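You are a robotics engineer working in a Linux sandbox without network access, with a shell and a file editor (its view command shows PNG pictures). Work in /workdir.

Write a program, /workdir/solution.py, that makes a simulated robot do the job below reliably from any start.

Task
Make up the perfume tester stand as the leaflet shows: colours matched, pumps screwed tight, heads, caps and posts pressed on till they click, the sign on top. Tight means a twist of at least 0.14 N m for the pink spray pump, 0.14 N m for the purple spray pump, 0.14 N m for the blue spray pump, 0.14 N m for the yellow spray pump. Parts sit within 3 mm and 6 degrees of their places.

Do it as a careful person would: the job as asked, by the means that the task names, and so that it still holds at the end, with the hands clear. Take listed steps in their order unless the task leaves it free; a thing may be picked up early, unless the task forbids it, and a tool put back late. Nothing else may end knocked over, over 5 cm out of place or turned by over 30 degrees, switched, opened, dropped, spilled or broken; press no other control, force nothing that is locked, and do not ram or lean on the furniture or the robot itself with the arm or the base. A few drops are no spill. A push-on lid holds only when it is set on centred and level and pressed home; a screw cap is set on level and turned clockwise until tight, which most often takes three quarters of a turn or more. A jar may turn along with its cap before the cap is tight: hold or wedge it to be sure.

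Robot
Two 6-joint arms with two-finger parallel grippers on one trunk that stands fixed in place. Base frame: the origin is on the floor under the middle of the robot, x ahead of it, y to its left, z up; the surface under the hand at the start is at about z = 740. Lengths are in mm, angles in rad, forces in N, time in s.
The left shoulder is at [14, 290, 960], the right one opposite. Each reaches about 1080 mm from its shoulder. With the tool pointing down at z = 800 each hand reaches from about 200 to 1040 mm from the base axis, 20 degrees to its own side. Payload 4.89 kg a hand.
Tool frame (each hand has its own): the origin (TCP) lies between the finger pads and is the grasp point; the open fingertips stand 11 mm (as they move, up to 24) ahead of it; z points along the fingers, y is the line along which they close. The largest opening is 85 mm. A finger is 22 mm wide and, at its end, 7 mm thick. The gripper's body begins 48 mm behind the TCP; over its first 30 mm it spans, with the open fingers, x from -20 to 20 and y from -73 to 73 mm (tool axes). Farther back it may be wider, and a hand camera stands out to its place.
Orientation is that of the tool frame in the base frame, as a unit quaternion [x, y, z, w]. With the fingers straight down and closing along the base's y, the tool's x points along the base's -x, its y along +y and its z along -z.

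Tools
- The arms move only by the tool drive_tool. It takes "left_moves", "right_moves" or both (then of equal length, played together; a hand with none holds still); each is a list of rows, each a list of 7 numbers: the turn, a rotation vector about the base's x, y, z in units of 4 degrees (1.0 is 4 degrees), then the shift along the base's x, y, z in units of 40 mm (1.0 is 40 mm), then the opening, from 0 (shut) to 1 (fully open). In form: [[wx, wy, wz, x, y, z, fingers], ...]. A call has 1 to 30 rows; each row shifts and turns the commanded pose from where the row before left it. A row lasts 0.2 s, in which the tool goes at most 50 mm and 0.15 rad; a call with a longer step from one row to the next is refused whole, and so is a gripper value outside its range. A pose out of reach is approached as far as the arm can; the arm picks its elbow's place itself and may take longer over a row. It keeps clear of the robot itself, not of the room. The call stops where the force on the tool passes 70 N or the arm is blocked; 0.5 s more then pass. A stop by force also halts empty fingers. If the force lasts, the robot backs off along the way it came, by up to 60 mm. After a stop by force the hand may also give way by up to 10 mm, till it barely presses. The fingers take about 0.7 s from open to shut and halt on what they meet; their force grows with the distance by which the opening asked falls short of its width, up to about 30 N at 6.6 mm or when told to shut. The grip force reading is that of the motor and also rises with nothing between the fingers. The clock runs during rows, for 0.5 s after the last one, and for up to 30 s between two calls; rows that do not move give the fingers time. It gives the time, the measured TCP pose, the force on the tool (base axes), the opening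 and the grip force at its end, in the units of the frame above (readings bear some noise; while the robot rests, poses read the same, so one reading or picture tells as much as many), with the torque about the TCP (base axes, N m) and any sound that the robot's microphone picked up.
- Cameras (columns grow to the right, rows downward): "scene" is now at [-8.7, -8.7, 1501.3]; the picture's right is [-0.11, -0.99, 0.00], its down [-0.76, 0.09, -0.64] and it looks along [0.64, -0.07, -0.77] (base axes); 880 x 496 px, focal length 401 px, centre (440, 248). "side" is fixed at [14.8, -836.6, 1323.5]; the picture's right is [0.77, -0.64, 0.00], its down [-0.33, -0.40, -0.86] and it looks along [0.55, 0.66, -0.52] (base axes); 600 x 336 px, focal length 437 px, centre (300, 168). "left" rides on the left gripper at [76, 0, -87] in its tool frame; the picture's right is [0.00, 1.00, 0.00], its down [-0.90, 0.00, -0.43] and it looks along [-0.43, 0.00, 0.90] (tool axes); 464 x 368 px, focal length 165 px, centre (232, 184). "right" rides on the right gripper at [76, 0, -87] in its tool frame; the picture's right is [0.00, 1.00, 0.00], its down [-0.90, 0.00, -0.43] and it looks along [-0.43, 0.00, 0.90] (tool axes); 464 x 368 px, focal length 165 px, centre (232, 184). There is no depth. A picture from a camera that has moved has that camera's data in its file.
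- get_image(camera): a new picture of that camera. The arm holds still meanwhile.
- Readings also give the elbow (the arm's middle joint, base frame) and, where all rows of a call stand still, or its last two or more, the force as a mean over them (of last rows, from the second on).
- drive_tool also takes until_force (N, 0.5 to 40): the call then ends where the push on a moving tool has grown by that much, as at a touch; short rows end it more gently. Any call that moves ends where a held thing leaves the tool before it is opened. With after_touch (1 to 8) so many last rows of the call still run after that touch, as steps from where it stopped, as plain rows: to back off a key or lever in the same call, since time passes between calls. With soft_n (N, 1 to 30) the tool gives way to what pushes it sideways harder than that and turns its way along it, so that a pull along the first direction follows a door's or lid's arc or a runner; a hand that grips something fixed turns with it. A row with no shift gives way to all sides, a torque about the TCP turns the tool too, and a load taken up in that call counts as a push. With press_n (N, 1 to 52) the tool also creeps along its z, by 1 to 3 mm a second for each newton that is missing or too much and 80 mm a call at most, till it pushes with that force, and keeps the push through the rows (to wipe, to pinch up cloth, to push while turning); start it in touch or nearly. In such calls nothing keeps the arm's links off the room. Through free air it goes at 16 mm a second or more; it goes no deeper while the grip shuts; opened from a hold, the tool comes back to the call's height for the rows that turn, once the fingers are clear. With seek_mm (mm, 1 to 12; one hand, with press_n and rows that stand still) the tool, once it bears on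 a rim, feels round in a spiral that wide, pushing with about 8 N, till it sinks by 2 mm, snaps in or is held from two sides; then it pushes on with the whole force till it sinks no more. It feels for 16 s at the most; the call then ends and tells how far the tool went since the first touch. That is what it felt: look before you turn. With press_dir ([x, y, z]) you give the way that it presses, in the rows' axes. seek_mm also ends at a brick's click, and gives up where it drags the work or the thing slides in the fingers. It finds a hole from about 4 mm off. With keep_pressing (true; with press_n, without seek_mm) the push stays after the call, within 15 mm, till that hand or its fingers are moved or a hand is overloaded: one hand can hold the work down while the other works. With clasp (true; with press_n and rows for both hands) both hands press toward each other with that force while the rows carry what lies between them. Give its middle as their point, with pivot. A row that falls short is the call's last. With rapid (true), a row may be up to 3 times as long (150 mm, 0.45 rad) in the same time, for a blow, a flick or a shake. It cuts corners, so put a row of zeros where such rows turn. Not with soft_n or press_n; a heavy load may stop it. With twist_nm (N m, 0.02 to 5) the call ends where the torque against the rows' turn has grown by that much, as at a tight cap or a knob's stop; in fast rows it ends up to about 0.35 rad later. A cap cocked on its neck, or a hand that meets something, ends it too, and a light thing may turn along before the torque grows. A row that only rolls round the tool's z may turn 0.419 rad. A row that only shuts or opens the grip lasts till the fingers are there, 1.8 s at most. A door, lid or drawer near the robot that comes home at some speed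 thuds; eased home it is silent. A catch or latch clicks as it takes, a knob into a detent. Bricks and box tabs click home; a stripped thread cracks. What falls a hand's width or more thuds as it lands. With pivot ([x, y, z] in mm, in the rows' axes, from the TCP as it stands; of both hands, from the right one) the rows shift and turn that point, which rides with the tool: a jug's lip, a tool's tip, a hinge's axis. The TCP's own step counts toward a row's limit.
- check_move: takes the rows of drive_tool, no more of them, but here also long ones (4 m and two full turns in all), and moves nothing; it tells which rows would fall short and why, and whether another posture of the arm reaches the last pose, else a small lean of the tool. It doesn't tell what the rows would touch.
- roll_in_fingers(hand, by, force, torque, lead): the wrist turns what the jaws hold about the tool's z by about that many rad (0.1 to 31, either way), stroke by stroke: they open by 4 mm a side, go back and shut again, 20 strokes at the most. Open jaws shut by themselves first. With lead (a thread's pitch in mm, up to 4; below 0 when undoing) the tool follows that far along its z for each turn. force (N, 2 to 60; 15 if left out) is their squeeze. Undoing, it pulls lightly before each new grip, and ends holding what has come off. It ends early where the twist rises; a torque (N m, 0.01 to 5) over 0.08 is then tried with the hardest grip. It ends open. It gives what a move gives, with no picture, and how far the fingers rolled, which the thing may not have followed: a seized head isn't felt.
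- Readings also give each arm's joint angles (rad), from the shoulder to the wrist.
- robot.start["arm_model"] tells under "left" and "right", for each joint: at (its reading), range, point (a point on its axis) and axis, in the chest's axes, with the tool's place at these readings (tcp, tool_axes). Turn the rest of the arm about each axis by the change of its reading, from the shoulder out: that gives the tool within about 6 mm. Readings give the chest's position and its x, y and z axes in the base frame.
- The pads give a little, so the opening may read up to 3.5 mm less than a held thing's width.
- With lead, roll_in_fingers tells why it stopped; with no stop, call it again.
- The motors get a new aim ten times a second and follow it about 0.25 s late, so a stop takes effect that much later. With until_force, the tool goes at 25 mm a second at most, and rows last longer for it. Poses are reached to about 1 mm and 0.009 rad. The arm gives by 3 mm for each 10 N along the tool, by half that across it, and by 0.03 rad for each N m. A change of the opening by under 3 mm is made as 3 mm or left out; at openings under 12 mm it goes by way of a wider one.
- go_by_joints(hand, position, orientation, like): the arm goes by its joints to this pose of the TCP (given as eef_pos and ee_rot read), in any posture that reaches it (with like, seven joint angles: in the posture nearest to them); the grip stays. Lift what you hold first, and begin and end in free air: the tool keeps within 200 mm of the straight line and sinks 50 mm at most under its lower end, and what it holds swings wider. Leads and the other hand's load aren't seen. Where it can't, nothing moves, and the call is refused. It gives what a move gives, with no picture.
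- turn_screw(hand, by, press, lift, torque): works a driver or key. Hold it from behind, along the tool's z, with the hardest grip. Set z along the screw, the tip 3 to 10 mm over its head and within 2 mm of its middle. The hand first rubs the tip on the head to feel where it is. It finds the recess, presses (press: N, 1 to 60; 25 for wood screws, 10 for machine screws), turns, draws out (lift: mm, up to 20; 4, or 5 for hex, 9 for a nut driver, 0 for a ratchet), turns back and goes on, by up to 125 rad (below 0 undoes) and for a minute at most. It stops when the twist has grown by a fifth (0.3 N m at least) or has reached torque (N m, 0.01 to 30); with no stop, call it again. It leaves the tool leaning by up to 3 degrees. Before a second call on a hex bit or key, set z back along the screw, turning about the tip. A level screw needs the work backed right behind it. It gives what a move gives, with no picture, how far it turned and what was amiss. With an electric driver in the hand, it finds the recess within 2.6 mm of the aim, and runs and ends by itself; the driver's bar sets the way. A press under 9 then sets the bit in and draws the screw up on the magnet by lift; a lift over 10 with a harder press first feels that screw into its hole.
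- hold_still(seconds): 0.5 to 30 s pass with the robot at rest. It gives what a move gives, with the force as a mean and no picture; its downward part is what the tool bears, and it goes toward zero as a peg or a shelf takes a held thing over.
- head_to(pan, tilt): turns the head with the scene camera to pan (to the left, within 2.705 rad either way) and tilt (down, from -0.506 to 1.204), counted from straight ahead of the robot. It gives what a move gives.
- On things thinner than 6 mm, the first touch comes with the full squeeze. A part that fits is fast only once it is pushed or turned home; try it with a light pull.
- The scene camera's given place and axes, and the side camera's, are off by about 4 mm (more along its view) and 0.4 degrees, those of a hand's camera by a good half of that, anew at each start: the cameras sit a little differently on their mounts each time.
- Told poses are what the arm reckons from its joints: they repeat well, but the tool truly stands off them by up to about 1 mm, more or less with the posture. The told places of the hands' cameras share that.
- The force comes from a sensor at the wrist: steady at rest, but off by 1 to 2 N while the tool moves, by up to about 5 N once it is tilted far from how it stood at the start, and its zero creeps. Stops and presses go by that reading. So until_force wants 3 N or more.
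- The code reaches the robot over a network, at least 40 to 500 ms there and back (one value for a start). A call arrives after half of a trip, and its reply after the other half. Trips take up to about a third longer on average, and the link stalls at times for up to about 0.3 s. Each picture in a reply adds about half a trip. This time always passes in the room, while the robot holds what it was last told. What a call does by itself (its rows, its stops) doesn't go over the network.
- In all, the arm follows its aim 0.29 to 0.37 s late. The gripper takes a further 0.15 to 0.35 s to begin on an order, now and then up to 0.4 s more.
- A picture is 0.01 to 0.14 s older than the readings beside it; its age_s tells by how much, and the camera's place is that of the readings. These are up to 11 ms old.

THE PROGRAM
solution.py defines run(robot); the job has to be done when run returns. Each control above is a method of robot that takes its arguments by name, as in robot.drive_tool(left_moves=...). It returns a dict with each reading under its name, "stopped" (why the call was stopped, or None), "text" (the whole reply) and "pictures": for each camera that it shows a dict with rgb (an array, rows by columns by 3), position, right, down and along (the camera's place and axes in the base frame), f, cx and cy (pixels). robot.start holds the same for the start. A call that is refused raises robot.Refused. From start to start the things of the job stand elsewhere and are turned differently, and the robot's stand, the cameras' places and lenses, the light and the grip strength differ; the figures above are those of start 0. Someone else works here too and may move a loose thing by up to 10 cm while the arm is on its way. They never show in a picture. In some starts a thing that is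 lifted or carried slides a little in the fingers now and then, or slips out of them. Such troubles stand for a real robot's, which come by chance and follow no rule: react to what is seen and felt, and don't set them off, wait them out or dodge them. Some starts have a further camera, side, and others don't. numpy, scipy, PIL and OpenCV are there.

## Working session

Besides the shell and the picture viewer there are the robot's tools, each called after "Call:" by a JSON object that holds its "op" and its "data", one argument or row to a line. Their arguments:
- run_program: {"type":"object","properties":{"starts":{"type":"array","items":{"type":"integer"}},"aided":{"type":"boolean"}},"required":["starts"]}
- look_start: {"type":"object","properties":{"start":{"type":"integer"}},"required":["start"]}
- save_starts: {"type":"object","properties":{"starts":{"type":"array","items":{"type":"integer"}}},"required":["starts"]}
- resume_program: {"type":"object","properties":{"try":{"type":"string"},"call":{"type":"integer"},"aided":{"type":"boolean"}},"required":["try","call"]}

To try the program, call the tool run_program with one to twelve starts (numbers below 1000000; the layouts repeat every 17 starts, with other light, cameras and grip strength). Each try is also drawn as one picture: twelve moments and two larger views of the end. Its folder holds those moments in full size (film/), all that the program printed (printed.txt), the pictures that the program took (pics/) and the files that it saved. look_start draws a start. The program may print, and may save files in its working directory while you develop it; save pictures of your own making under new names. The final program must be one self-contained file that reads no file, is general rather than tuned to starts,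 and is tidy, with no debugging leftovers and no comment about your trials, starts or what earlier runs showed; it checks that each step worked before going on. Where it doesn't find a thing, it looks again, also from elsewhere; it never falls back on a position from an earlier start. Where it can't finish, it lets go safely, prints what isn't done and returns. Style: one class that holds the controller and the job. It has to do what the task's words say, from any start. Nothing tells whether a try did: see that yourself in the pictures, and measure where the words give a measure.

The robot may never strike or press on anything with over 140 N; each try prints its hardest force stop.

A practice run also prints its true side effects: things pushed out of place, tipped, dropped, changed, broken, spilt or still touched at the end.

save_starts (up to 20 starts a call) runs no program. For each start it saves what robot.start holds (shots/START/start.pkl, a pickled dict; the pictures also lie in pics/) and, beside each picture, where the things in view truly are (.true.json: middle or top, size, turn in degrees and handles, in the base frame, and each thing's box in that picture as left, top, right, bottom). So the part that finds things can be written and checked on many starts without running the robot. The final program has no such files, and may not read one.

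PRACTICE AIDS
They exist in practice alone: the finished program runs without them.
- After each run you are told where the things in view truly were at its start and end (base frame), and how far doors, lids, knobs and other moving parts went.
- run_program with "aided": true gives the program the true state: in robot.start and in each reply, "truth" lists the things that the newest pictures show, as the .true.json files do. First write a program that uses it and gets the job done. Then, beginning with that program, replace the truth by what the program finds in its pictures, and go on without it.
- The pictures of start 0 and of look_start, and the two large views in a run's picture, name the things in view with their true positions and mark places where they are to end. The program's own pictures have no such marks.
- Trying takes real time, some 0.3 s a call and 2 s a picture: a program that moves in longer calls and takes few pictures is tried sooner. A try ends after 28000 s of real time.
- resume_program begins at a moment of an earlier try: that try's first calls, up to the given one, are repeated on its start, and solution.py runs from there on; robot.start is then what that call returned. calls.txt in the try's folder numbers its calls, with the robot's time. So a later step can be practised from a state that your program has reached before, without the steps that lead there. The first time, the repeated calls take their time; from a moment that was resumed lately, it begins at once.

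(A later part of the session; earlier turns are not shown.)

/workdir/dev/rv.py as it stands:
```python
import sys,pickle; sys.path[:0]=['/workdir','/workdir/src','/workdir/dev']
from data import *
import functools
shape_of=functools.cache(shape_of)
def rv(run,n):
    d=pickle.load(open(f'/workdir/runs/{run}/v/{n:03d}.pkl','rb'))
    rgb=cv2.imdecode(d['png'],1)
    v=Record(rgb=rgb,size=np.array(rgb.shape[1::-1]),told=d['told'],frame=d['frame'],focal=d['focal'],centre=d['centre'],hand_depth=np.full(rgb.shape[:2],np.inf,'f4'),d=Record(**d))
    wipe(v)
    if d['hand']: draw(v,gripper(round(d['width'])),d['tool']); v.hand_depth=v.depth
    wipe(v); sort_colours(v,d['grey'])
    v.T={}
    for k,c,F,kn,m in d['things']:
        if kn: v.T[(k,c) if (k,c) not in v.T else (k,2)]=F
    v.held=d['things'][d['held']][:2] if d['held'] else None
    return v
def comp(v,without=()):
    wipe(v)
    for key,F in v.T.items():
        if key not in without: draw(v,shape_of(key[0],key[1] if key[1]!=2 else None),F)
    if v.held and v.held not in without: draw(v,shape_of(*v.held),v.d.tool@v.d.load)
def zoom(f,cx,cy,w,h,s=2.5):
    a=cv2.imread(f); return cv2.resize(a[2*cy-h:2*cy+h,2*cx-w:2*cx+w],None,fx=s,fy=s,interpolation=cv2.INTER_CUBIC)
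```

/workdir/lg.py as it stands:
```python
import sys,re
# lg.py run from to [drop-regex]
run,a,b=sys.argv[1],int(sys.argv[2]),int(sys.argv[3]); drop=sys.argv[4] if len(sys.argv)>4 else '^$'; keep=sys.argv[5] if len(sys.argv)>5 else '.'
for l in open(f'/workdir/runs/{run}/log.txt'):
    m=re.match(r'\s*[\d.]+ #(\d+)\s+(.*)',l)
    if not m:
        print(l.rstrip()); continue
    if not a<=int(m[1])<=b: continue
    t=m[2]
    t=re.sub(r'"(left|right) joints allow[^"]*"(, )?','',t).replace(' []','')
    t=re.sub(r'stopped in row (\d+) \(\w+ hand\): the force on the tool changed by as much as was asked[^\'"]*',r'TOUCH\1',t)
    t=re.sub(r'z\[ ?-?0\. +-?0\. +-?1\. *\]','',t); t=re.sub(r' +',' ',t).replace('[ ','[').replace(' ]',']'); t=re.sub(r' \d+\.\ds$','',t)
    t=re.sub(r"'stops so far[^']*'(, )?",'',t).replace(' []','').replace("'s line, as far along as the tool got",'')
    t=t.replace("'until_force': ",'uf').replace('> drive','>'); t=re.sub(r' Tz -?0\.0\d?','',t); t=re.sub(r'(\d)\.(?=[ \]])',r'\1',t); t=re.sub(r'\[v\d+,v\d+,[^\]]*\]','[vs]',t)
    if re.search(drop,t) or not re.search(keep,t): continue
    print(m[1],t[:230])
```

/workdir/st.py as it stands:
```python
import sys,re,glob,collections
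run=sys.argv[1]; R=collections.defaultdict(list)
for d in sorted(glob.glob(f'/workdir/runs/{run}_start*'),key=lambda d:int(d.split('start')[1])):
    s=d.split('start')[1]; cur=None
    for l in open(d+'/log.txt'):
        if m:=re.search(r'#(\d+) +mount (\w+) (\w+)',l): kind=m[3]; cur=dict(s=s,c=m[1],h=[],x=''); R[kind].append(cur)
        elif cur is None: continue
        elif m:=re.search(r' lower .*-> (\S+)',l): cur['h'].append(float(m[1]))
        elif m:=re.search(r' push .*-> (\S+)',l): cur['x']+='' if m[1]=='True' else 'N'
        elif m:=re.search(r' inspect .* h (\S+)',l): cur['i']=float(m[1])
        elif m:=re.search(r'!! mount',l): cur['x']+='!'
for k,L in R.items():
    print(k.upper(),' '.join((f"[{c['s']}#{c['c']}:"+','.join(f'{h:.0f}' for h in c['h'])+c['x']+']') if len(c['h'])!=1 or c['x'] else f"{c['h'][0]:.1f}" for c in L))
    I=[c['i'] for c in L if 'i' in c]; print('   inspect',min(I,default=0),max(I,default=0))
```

```bash
cd /workdir; cat dev/replay.py; cat dev/held.py | head -60; cat z.py; cat dev/why.py; ls runs | tr '\n' ' '; df -h /workdir | tail -1
```

```text
import sys,pickle,re,time,glob,os; sys.path[:0]=['/workdir','/workdir/src','/workdir/dev']
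from data import *
from c_job import *
import c_job
def raw(run,n): return pickle.load(open(f'/workdir/runs/{run}/v/{n:03d}.pkl','rb'))
def mk(job,d):
    rgb=cv2.imdecode(d['png'],1); hand=next((h for h in job.hands if h.name==d['hand']),None)
    v=Record(rgb=rgb,size=np.array(rgb.shape[1::-1]),told=d['told'],frame=d['told'],focal=d['focal'],centre=d['centre'],hand_depth=np.full(rgb.shape[:2],np.inf,'f4'),hand=hand,tool=d['tool'],d=Record(**d))
    wipe(v)
    if hand:
        job.align(v); draw(v,gripper(round(d['width'])),d['tool']); v.hand_depth=v.depth
    g=table_colour(v); G=job.greys.setdefault(d['hand'] or 'scene',[])
    if g is not None: G.append(g)
    sort_colours(v,np.median(G,0) if G else np.full(3,90.))
    return v
def newjob(run):
    s=int(run.split('start')[1]); f=f'/workdir/shots/{s}/start.pkl'
    return Job(Record(start=pickle.load(open(f if os.path.exists(f) else '/workdir/shots/0/start.pkl','rb')),Refused=KeyError))
def groups(run):
    G=[[]]
    for l in open(f'/workdir/runs/{run}/log.txt'):
        m=re.search(r'look (\d+)',l)
        if m: G[-1].append(int(m[1]))
        elif re.search('search the (leaflet|stand)| calibrate ',l) and G[-1]:
            G.append([])
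            if len(G)==5: break
    return G[:4]
def bearings(run,stop=False):
    job=newjob(run); G=groups(run); job.views=[]
    def nxt(*a):
        V=[mk(job,raw(run,n)) for n in G.pop(0)]; job.views+=V; return V
    job.park=lambda h:None; job.look=lambda h=None:nxt()[0]; job.survey=nxt; job.sweep=nxt
    if stop: job.spot_missing=lambda views,*a:setattr(job,'used',views)
    job.get_bearings(); return job
def truth_of(views):
    T={}
    for v in views:
        for t in v.d.truth or []:
            if key_of(t['name']): T.setdefault(key_of(t['name']),true_pose(t))
    return T
def report(job):
    T=truth_of(job.views); bad=[]; E=[]
    for t in job.things:
        if t.frame is None or not t.known: bad.append(t.name+' none'); continue
        if t.kind=='post':
            if abs(t.frame[2,3]-765.5)>2: bad.append(f'post {t.frame[:3,3].round()}')
        F=T.get((t.kind,t.colour))
        if F is None: continue
        e=norm(F[:3,3]-t.frame[:3,3]); a=np.degrees(np.arccos(np.clip(F[:3,2]@t.frame[:3,2],-1,1))); E.append(e)
        if t.kind=='bottle': a=abs((np.degrees(np.arctan2(*(F[:3,:3].T@t.frame[:3,0])[1::-1]))+45)%90-45)
        if e>5 or a>10: bad.append(f'{t.name} {e:.0f}mm {a:.0f}d')
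    return f'med {np.median(E):.1f} n={len(E)}',bad
RUNS=['008_start0']+[f'010_start{s}' for s in range(1,13)]
def one(run):
    t=time.process_time(); job=bearings(run); return run,*report(job),f'{time.process_time()-t:.0f}s'
if __name__=='__main__':
    import multiprocessing as mp
    with mp.Pool(2) as p:
        for r in p.imap(one,sys.argv[1:] or RUNS): print(*r,flush=True)
import sys; sys.path[:0]=['/workdir/dev']
from replay import *
from rv import rv,comp,shape_of
MID=dict(bottle=42.5,pump=-10,head=8,cap=16,post=59.55,sign=25)
NAME={v:k for k,v in KIND.items()}; NAME['post']='brass post'
def true_centre(d,kind,col,near):
    c=[np.array(t['centre']) for t in d['truth'] or [] if t['name'].endswith(NAME[kind]) and (not col or t['name'].startswith(col))]
    return min(c,key=lambda p:norm(p-near)) if c else None
def grasps(run):
    """lists of view numbers, one for each hold"""
    out=[]; last=None
    for f in sorted(glob.glob(f'/workdir/runs/{run}/v/*.pkl')):
        n=int(f[-7:-4]); d=raw(run,n); key=(d['hand'],d['held']) if d['held'] else None
        if key and key!=last: out.append([])
        if key: out[-1].append(n)
        last=key
    return out
if __name__=='__main__':
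    R={}
    for run in RUNS[1:]:
        for g in grasps(run):
            d0=raw(run,g[0]); kind,col=d0['things'][d0['held']][:2]; L=d0['load']
            ln=round(np.degrees(np.arctan2(-inv(L)[0,2],-inv(L)[2,2]))/15)*15
            if len(g)<3: continue
            d=raw(run,g[2]); c=placed(d['tool']@L,np.array([[0,0,MID[kind]]]))[0]; c2=placed(d['tool']@d['load'],np.array([[0,0,MID[kind]]]))[0]
            t=true_centre(d,kind,col,c)
            if t is None or norm(t-c)>40: continue
            Rm=(d['tool']@L)[:3,:3]
            R.setdefault((kind,ln),[]).append(np.r_[(c-t)@Rm,(c2-t)@Rm,np.degrees(step_between(L,d['load'])[1][1])])
    for k in sorted(R):
        a=np.array(R[k]); print(k,len(a),'geo med',np.median(a,0)[:3],'mad',1.5*np.median(abs(a-np.median(a,0)),0)[:3],'fit med',np.median(a,0)[3:],'mad',1.5*np.median(abs(a-np.median(a,0)),0)[3:])
import sys; sys.path[:0]=['/workdir']
import cv2; from mont import mont
# z.py cols w h cy run:n,n,n ...
cols,w,h,cy=map(int,sys.argv[1:5]); ims=[]
for a in sys.argv[5:]:
    run,ns=a.split(':')
    for n in ns.split(','):
        im=cv2.imread(f'/workdir/runs/{run}/v/{int(n):03d}.jpg'); im=im[max(2*cy-h//2,0):2*cy+h//2,464-w//2:464+w//2].copy(); cv2.putText(im,f'{run[9:]}:{n}',(3,14),0,.5,(0,255,255),1); ims.append(im)
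mont(ims,'/workdir/view/a.png',cols)
import sys; sys.path[:0]=['/workdir/dev']
from simplan import *
def upto(s,kind):
    job=state(s)
    for k in SEATING:
        if k==kind: break
        for p in job.all_of(k): p.frame,p.mounted=job.seat_of(p),True
    return job
def why(job,part,goals=None):
    print(part.name,part.frame[:3,3].round(),'axis',part.frame[:3,2].round(2))
    for height, lean, bite, width, cost in HOLDS[part.kind]:
        hold = pose((0,0,height)) @ pitched(180 + lean) @ pose(UP * (bite - fingertip(width)))
        G = job.turned(part, part.frame) @ hold
        G = G[(abs(G[:, 2, 1]) < 0.13) & (G[:, 2, 2] < 0.1)]
        if not len(G): continue
        way = drawn_back(G[:, None], np.array([0, 20, APPROACH])).reshape(-1, 4, 4)
        gaps, lowest = (values.reshape(-1, 3).min(1) for values in job.room(way, width+12, [part]))
        i=gaps.argmax()
        print('  lean',lean,'n',len(G),'gap',gaps.max().round(1),'low',lowest[i].round(1),end=' ')
        for h in job.hands:
            both=np.vstack([G,drawn_back(G,90)]); a,ok=arm_angles(h.arm,both); st=job.strain(h,both,[part])
            print(h.name,'reach',ok.reshape(2,-1).sum(1),'strain',np.isfinite(st).reshape(2,-1).sum(1),a[0].round(1) if len(G)<3 else '',end=' ')
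        print('drop',[round(c,1) for c,_ in job.best_tool(job.turned(part, job.seat_of(part)) @ hold, width + 9, [part] + job.column(part), job.hands)])
if __name__=='__main__':
    for a in sys.argv[1:]:
        s,c,k=a.split(','); job=upto(int(s),k); why(job,job.thing(k,c) if k!='post' else job.all_of(k)[int(c)])
002_start0 003_start0 004_start0 004_start3 005_start0 006_start0 007_start1 007_start10 007_start14 007_start16 007_start2 007_start3 007_start6 007_start7 008_start0 008_start1 009_start0 010_start1 010_start10 010_start11 010_start12 010_start2 010_start3 010_start4 010_start5 010_start6 010_start7 010_start8 010_start9 011_start3 012_start7 /dev/vda        252G  3.0G   79G   4% /
```

View /workdir/start0/pics/000_scene.png

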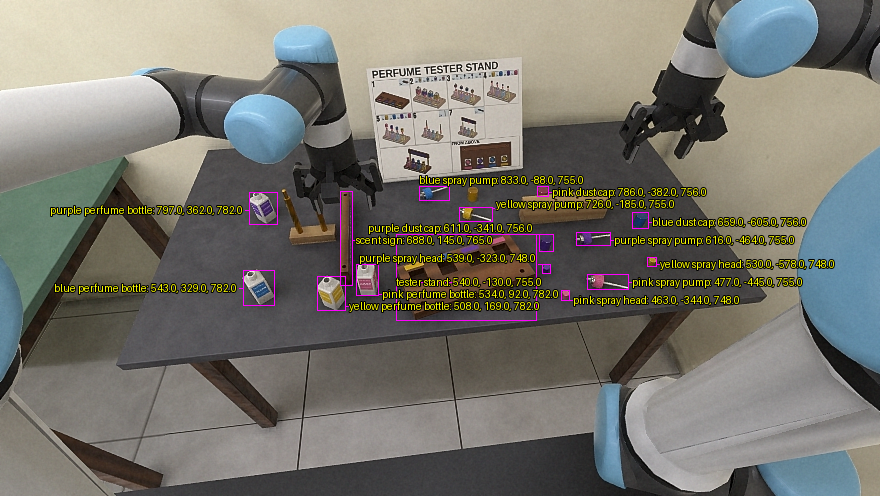

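```bash
cd /workdir; cat runs/01*/log.txt | grep -o "\[['\"].*" | sed 's/[0-9.-]\+/N/g' | tr ',' '\n' | sed 's/^[ \[]*//' | cut -c1-170 | sort | uniq -c | sort -rn | head -50; python st.py 010
```

```text
   3740 N]"]
   2276 "right joints allow a turn about the tool's z of: [N
   1757 "left joints allow a turn about the tool's z of: [N
    293 N]"
    168 as far along as the tool got"]
    101 "stopped in row N (right hand): the force on the tool changed by as much as was asked; the commanded pose now lies on the row's line
     96 'fingers rolled: N'
     91 'stops so far: N
     88 the hardest at N N']
     67 "stopped in row N (left hand): the force on the tool changed by as much as was asked; the commanded pose now lies on the row's line
     64 'strokes: N']
     36 'heard: snap']
     32 'strokes: N'
     32 'stopped: the twist at the wrist rose to the torque asked for']
     10 approached as far as the arm can: row N (row N: the arm would meet the other arm; short by N mm and N rad)'
     10 'right hand out of reach
      3 the hardest at N N'
      1 'stopped in row N (left hand): the force on the tool passed its limit at N N (the readings are from after the stop); the commanded pose is now the measured one']
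BOTTLE 2.5 0.2 0.1 0.0 -0.1 -0.1 0.2 -0.0 -0.2 -0.3 -0.4 [3#114:22,22,22,22,22,22,22,22!] [3#161:22,22,22,22,22,22,22,22!] [3#196:] -0.2 0.2 0.3 -0.3 -0.3 [5#49:!] -0.1 -0.1 -0.1 [5#145:] [5#164:!] [5#168:!] [5#170:!] [5#172:!] [5#174:!] -0.3 -0.2 -0.2 -0.1 0.5 -0.2 -0.5 -0.3 [8#45:!] 0.4 -0.3 -0.2 [8#148:!] [8#151:!] [8#154:!] [8#157:!] [8#183:!] [8#190:!] 1.0 0.2 0.2 -0.2 0.3 -0.3 0.3 0.1 -0.3 -0.4 5.0 -0.5 0.0 -0.1 -0.1 0.2
   inspect -0.25 2.58
PUMP 10.4 10.4 [1#206:11,11,11,11,11,11,11,11] 9.4 [2#244:!] 9.0 10.3 8.9 [3#331:] 9.8 9.1 [4#174:] [4#194:] 10.3 [4#248:] 10.3 9.0 9.1 [6#205:] 9.6 [6#258:] 9.6 9.7 10.3 [7#212:] [7#231:] 8.2 [7#285:] 10.3 [9#141:41!] [9#160:41!] [9#166:] 9.2 5.0 [9#241:42!] [9#259:] [9#266:43!] [9#285:] 9.3 [10#144:11,11,10] [10#186:] [10#205:68!] [10#223:] [10#230:67!] [10#248:] [10#255:68!] [10#273:] [10#280:] [10#299:11,11,11,11,11,11,11,11] [10#361:] 10.4 9.2 [11#222:] 10.5 [11#276:] [11#296:] 10.3 9.2 9.1 10.3 [12#248:] [12#267:68!] [12#285:] 9.5
   inspect -1.26 0.95
HEAD 4.7 4.2 4.5 5.5 5.0 6.5 5.6 5.8 5.7 [6#339:5N] [6#383:6N] [6#630:!] 5.2 5.5 5.0 5.4 5.0 4.8 5.2
   inspect -0.82 1.34
CAP 1.7 [1#445:5,6,1] 1.5 2.9 2.4 2.3 2.2 [3#588:6,2] 1.9 1.6 2.2 1.8
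   inspect -0.06 1.44
POST 0.5 [1#563:19,19,19,19,0] 0.4 [3#646:] 2.8 [7#607:20,20,20,20,20,20,20,20!] 0.8 [7#713:20,20,20,20,1]
   inspect -2.36 -0.13
SIGN -1.0 -1.7 1.3
   inspect -0.06 0.52
```

```bash
cd /workdir; grep -h "out of reach" runs/01*/log.txt | cut -c1-600 | head -5; grep -n "!!" runs/010_start8/log.txt | head -5 | cut -c1-250; sed -n 1,40p dev/data.py
```

```text
 363.4 #167   > drive r 3  [448.7, 279.5, 860.8] F [-3.0, 0.6, 1.8] Tz -0.09 w 85.2 0.0 ['right hand out of reach, approached as far as the arm can: row 1 (row 1: the arm would meet the other arm; short by 28.0 mm and 0.105 rad)', "right joints allow a turn about the tool's z of: [5.236, 0.0]", 'stops so far: 1, the hardest at 102 N']
 364.5 #168   > drive r 5  [448.8, 279.5, 860.8] F [-2.9, 0.7, 1.9] Tz -0.1 w 85.2 0.0 ['right hand out of reach, approached as far as the arm can: row 1 (row 1: the arm would meet the other arm; short by 11.0 mm and 0.0 rad)', "right joints allow a turn about the tool's z of: [5.236, 0.0]", 'stops so far: 1, the hardest at 102 N']
 365.7 #169   > drive r 5  [448.7, 279.5, 860.8] F [-2.9, 0.6, 2.0] Tz -0.1 w 85.2 0.1 ['right hand out of reach, approached as far as the arm can: row 2 (row 2: the arm would meet the other arm; short by 25.0 mm and 0.052 rad)', "right joints allow a turn about the tool's z of: [5.236, 0.0]", 'stops so far: 1, the hardest at 102 N']
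 367.5 #170   > drive r 5  [448.7, 279.5, 860.8] F [-3.1, 0.9, 2.0] Tz -0.12 w 85.2 0.0 ['right hand out of reach, approached as far as the arm can: row 1 (row 1: the arm would meet the other arm; short by 11.0 mm and 0.0 rad)', "right joints allow a turn about the tool's z of: [5.236, 0.0]", 'stops so far: 1, the hardest at 102 N']
 368.6 #171   > drive r 5  [448.8, 279.5, 860.8] F [-3.1, 0.8, 1.8] Tz -0.11 w 85.2 0.2 ['right hand out of reach, approached as far as the arm can: row 2 (row 2: the arm would meet the other arm; short by 25.0 mm and 0.052 rad)', "right joints allow a turn about the tool's z of: [5.236, 0.0]", 'stops so far: 1, the hardest at 102 N']
114: 141.4 #59  !! insert RuntimeError('it has slipped out')
115: 141.4 #59 !! mount RuntimeError('it has slipped out')
289: 334.4 #150  !! fetch RuntimeError('it has moved')
290: 334.4 #150 !! mount RuntimeError('it has moved')
302: 340.4 #153  !! fetch RuntimeError('it has moved')
import sys,pickle,time,glob; sys.path[:0]=['/workdir','/workdir/src']
from mont import mont
import numpy as np
np.set_printoptions(precision=2,suppress=True,linewidth=220)
from a_geometry import *
KIND={'tester stand':'stand','scent sign':'sign','perfume bottle':'bottle','spray pump':'pump','spray head':'head','dust cap':'cap'}
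def key_of(name):
    for k,v in KIND.items():
        if name.endswith(k): return v,(name[:-len(k)].strip() or None)
def true_pose(t):
    kind,col=key_of(t['name']); c=np.array(t['centre']); R=spun(np.radians(t['yaw']))
    if kind=='pump' and t['tilt']>45: R=R@pitched(90); c=c+R[:3,2]*10
    elif kind=='pump': c=c+UP*10
    else: c[2]=t['foot_top_z'][0]
    return nudged(R,c)
def truths(P):
    T={}
    for p in P:
        for t in p.get('truth') or []:
            if key_of(t['name']): T.setdefault(key_of(t['name']),true_pose(t))
    return T
SETS=(1,2,3,6,7,10,14,16)
def load(s): return pickle.load(open(f'/workdir/runs/007_start{s}/pics.pkl','rb'))
from b_sight import *
MOUNT=pose((76,0,-87)); a=np.arcsin(0.43); MOUNT[:3,:3]=np.transpose([[0,1,0],[-np.cos(a),0,-np.sin(a)],[-np.sin(a),0,np.cos(a)]])
def overlay(v,items,scale=3,crop=None,at=None):
    a=cv2.resize(v.rgb[...,::-1].copy(),None,fx=scale,fy=scale,interpolation=cv2.INTER_CUBIC); U=[]
    for sh,T in items:
        C=inv(v.frame)@T; uv=pixel_of(v,placed(C,edges_in(v,sh,C)[:,0])); U.append(uv)
        for q in (uv+.5)*scale-.5: cv2.circle(a,tuple(np.round(q).astype(int)),0 if scale<5 else 1,(0,255,0),-1)
    if crop:
        U=np.vstack(U+[np.empty((0,2))]); c=(U.min(0)+U.max(0))/2*scale if len(U) else np.array([0,0])
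        if at is not None: c=np.array(at)*scale
        a=cv2.getRectSubPix(a,(crop,crop),(round(c[0])+.5*(1-crop%2),round(c[1])+.5*(1-crop%2)))
    return a
```

```bash
cd /workdir; python lg.py 010_start8 44 62 'search' | cut -c1-200; python lg.py 010_start9 140 160 'search' | cut -c1-200
```

```text
44 > l 15 [638.2, 48.8, 949.9] F [-0.2, -0.4, 0.0] w 85.3 0.1
45 look 20
45 calibrate left -> [vs] d[1.22 1.7 3.38] r[0.14 0.08 0.01] sag -0.32 [644.34 30.46 740]y-99.9
45 measure the rack [vs] [4,4,0,0,0,0.05] -> 0.90 d[-0.94 1.25 0] r[-0 -0 -0.03] [761.01 -266.12 740]y-90.0
45 measure the block [vs] [4,4,0,0,0,0.05] -> 0.79 d[-4.05 -5.57 0] r[-0 -0 -0.11] [759.63 379.53 740]y90.0
45 measure the sign [vs] [4,4,0,0,0,0.05] -> 0.63 d[-0.35 -4.09 -0] r[0 -0 0.47] [853.67 174.65 740]y-97.0
45 plan pink bottle [638.8 138.02 748]y-99.9 -> plan(left cost=0.0 w=36 lean=-0 at=[663.76 304.97 811.63]y-26.5)
45 plan purple bottle [626.73 69.07 748]y-99.9 -> plan(left cost=0.0 w=36 lean=-0 at=[592.67 286.73 811.63]y-19.4)
45 plan blue bottle [614.67 0.12 748]y-99.9 -> plan(left cost=0.0 w=36 lean=-0 at=[507.44 29.63 811.63]y-104.9)
45 plan yellow bottle [602.61 -68.84 748]y-99.9 -> plan(left cost=0.3 w=36 lean=-0 at=[737.95 239.7 811.63]y-14.4)
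45 mount pink bottle plan(left cost=0.0 w=36 lean=-0 at=[663.76 304.97 811.63]y-26.5)
45 fetch pink bottle plan(left cost=0.0 w=36 lean=-0 at=[663.76 304.97 811.63]y-26.5)
46 > l 22 [664.6, 305.1, 911.5] F [0.1, -1.0, -0.1] w 85.3 0.1
47 look 21
47 confirm pink bottle v21 sup 0.92 col 0.64 d[0.35 -0.02 0] r[0 0 -5.55]
47 sight pink bottle left -> True
48 > l 2 [664.6, 305.0, 911.5] F [0.5, -1.0, 0.1] w 48.3 0.1
49 > l 3 {uf5} [664.6, 305.1, 901.9] F [0.2, 0.1, -0.2] w 48.3 0.1
50 > l 13 {uf5} [664.9, 304.8, 841.8] F [0.1, 0.1, 0.1] w 48.3 0.0
51 look 22
51 confirm pink bottle v22 sup 0.95 col 0.76 d[0.06 0.17 0] r[0 0 -0.37]
51 sight pink bottle left -> True
52 > l 2 {uf5} [665.0, 305.0, 836.7] F [-0.4, 0.1, 0.1] w 48.3 0.0
53 > l 5 {uf5} [664.6, 305.5, 816.9] F [0.2, 0.5, 0.5] w 48.3 0.0
54 > l 4 {uf5} [664.5, 305.6, 811.9] F [0.2, 0.3, -0.2] w 48.3 0.0
55 > l 2 [664.0, 305.4, 812.4] F [-0.2, 0.4, 0.8] w 34.9 35.5
56 look 23
56 confirm pink bottle v23 sup 0.65 col 0.47 d[-0.42 0.15 -0] r[0.06 0.34 -0.04]
57 > l 3 [664.0, 305.3, 842.3] F [-0.2, 0.2, -0.4] w 30.4 2.1
57 insert left [638.8 138.02 748]y-99.9
58 > l 13 [638.9, 137.4, 878.0] F [0.6, 0.9, -0.5] w 17.6 36.9
59 look 24
59 !! insert RuntimeError('it has slipped out')
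59 !! mount RuntimeError('it has slipped out')
59 recover 
59 lose pink bottle
59 release left
60 > l 2 [639.0, 137.5, 878.2] F [0.6, 0.7, 0.3] w 27.5 0.1
61 > l 5 [638.9, 137.5, 923.0] F [-0.3, -0.3, -1.1] w 27.5 0.2
61 locate pink bottle
62 > l 8 [702.1, 201.4, 960.4] F [-0.7, -0.6, -0.3] w 85.3 0.1
140 > l 2 [429.7, -216.5, 864.4] F [-0.1, -0.1, 0.3] w 50.0 0.1
141 look 46
141 measure the stand [v46] [2,2,1.50,0,0,0.01] -> 0.96 d[-0.22 -0.07 0.08] r[0 -0 0.02] [472.69 -118.09 740.31]y-100.8
141 sight_seat yellow bottle [0 0 0]
141 confirm yellow bottle v46 sup 0.87 col 0.70 d[-0.28 0.01 0.39] r[-0 -0 -0.02]
141 inspect yellow bottle h 0.39
141 plan pink pump [468.7 -10.46 820.32]y-100.8 -> plan(right cost=3.8 w=29.4 lean=-45 at=[483.82 -448.25 766.72]z[0.31 -0.63 -0.71]y116.3)
141 plan purple pump [455.64 -79.23 820.31]y-100.8 -> plan(right cost=7.3 w=29.4 lean=-45 at=[703.69 -401.79 766.72]z[-0.04 -0.71 -0.71]y86.7)
141 plan blue pump [442.58 -148 820.3]y-100.8 -> plan(right cost=3.9 w=29.4 lean=-45 at=[739.7 -315.94 766.72]z[-0.57 0.42 -0.71]y-36.1)
141 plan yellow pump [429.51 -216.77 820.3]y-100.8 -> None
141 mount pink pump plan(right cost=3.8 w=29.4 lean=-45 at=[483.82 -448.25 766.72]z[0.31 -0.63 -0.71]y116.3)
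141 fetch pink pump plan(right cost=3.8 w=29.4 lean=-45 at=[483.82 -448.25 766.72]z[0.31 -0.63 -0.71]y116.3)
141 park left
142 > l 23 [329.5, 599.6, 1077.9] F [0.2, 0.2, 0.5] w 50.0 0.1
143 > r 24 [450.2, -385.0, 835.8] F [-0.3, 2.7, 0.0] w 85.2 0.1
144 look 47
144 confirm pink pump v47 sup 0.60 col 0.52 d[-1.43 0.97 0] r[-0 -0 1.99]
144 sight pink pump right -> True
145 > r 2 [450.3, -385.0, 835.9] F [-0.3, 2.6, 0.0] w 41.6 0.0
146 > r 2 {uf5} [450.8, -391.8, 829.5] F [-0.1, 2.9, -0.2] w 41.6 0.1
147 > r 13 {uf5} [470.9, -428.8, 787.3] F [0.1, 2.3, 0.3] w 41.6 0.0
148 look 48
148 confirm pink pump v48 sup 0.67 col 0.58 d[0.2 -0.04 0] r[-0 -0 -0.1]
148 sight pink pump right -> True
149 > r 3 {uf5} [473.6, -431.3, 783.8] F [-0.4, 2.6, 0.5] w 41.6 0.1
150 > r 6 {uf5} [479.8, -444.9, 770.1] F [0.2, 3.0, 0.2] Tz -0.12 w 41.6 0.1
151 > r 4 {uf5} [481.8, -447.7, 766.3] F [0.2, 2.0, 0.3] w 41.6 0.1
152 > r 2 [481.8, -447.6, 766.2] F [0.2, 1.9, 0.0] w 28.8 35.9
153 look 49
153 confirm pink pump v49 sup 0.76 col 0.64 d[-0.18 -0.3 0] r[-0 -0.01 -0.09]
154 > r 3 [482.0, -447.4, 796.2] F [0.4, 2.8, -0.8] Tz -0.13 w 28.8 35.5
154 insert right [468.7 -10.46 820.32]y-25.8
155 > r 27 [458.5, -5.2, 935.5] F [0.2, 1.4, -0.2] w 28.8 35.5
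156 look 50
156 confirm pink pump v50 sup 0.67 col 0.12 d[0.01 -0.03 -0.17] r[0.03 -0.13 0]
156 measure the stand [v50] [2,2,1.50,0,0,0.01] -> 0.81 d[0.22 -1.61 0.54] r[-0 0 0.18] [472.9 -119.7 740.85]y-100.6
156 sight_seat pink pump [0.34 1.86 -0]
157 > r 2 [458.7, -4.7, 925.6] F [0.9, 1.1, 0.1] Tz -0.1 w 28.8 36.0
158 look 51
158 confirm pink pump v51 sup 0.62 col 0.10 d[-0 0.05 0.42] r[0.06 0.4 0]
158 measure the stand [v51] [2,2,1.50,0,0,0.01] -> 0.77 d[0 0.12 0.56] r[-0 0 0.01] [472.91 -119.58 741.41]y-100.6
158 sight_seat pink pump [0 0 0]
159 > r 3 {uf4} [458.0, -6.4, 921.6] F [1.1, 2.3, 0.6] Tz -0.21 w 28.8 36.0
160 > r 16 {uf4} [458.3, -6.3, 887.1] F [0.6, 1.5, 0.7] Tz -0.11 w 28.8 35.4 ["TOUCH11"]
160 lower right [468.56 -11.97 821.42]y-25.6 -> 41.26
160 !! insert RuntimeError("it doesn't go in")
160 !! mount RuntimeError("it doesn't go in")
160 recover 
160 mount pink pump None
160 insert right [468.56 -11.97 821.42]y-25.6
```

```bash
cd /workdir; python z.py 2 700 600 200 010_start9:49,51; python lg.py 010_start9 160 200 'search|confirm|measure|plan' | cut -c1-170 | head -50
```

```text
160 > r 16 {uf4} [458.3, -6.3, 887.1] F [0.6, 1.5, 0.7] Tz -0.11 w 28.8 35.4 ["TOUCH11"]
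160 lower right [468.56 -11.97 821.42]y-25.6 -> 41.26
160 !! insert RuntimeError("it doesn't go in")
160 !! mount RuntimeError("it doesn't go in")
160 recover 
160 mount pink pump None
160 insert right [468.56 -11.97 821.42]y-25.6
161 > r 6 [457.8, -6.4, 935.7] F [0.4, 1.7, 0.2] Tz -0.13 w 28.8 35.9
162 look 52
162 sight_seat pink pump [0 0 0]
163 > r 2 [457.4, -6.7, 926.5] F [1.5, 1.7, -0.3] Tz -0.17 w 28.8 35.7
164 look 53
164 sight_seat pink pump [-0.38 1.99 -0]
165 > r 3 {uf4} [457.0, -5.1, 922.7] F [1.1, 1.5, -0.6] Tz -0.13 w 28.8 36.1
166 > r 17 {uf4} [457.2, -5.1, 886.8] F [0.7, 1.0, 1.2] w 28.8 35.7 ["TOUCH12"]
166 lower right [468.31 -10.53 821.05]y-25.6 -> 41.19
166 !! insert RuntimeError("it doesn't go in")
166 !! mount RuntimeError("it doesn't go in")
166 recover 
166 mount pink pump None
166 set_down right
167 > r 21 [719.1, 145.8, 816.5] F [0.2, -1.2, -1.2] w 28.8 35.6
168 look 54
169 > r 2 {uf4} [719.7, 147.0, 805.5] F [0.4, -0.5, -0.3] w 28.8 35.3
170 > r 7 {uf4} [719.7, 146.9, 775.6] F [0.1, -1.0, -0.1] w 28.8 35.9
171 > r 10 {uf4} [719.8, 146.8, 765.4] F [0.0, -0.6, 0.3] w 28.8 35.3 ["TOUCH10"]
171 release right
172 > r 2 [719.6, 146.8, 765.4] F [0.0, -0.9, -0.5] w 38.8 0.1
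173 > r 4 [736.0, 119.2, 797.1] F [0.6, -0.3, -1.1] w 38.8 0.1
174 > r 17 [795.6, -358.7, 836.8] F [-0.6, -0.1, 0.2] w 85.2 0.0
175 look 55
175 sight blue pump right -> True
176 > r 2 [795.8, -358.6, 836.8] F [-0.2, -0.2, 0.1] w 41.2 0.1
177 > r 2 {uf5} [791.9, -354.4, 829.8] F [-0.2, -0.5, -0.2] w 41.2 0.1
178 > r 14 {uf5} [757.8, -329.4, 787.1] F [0.2, -0.3, -0.1] w 41.2 0.1
179 look 56
179 sight blue pump right -> True
180 > r 2 {uf5} [755.1, -327.8, 783.5] F [-0.2, -0.5, -0.5] w 41.2 0.1
181 > r 6 {uf5} [743.1, -319.6, 769.5] F [-0.3, -0.7, -0.2] w 41.2 0.1
182 > r 4 {uf5} [740.8, -316.8, 766.5] F [-0.6, -0.5, -0.5] w 41.2 0.1
183 > r 2 [740.8, -316.8, 766.4] F [0.0, -1.1, -0.1] w 28.8 35.4
184 look 57
185 > r 3 [740.5, -316.8, 796.1] F [-0.4, -0.6, -0.9] w 28.8 35.8
185 insert right [442.75 -149.88 821.05]y79.4
186 > r 25 [440.5, -161.0, 936.2] F [0.9, -1.6, 0.2] Tz 0.16 w 28.8 35.6
187 look 58
187 sight_seat blue pump [-0.57 -0.39 0]
188 > r 2 [439.1, -161.2, 925.4] F [1.0, -1.0, -0.4] Tz 0.16 w 28.8 35.7
189 look 59
189 sight_seat blue pump [-0.5 -0.63 0]
```

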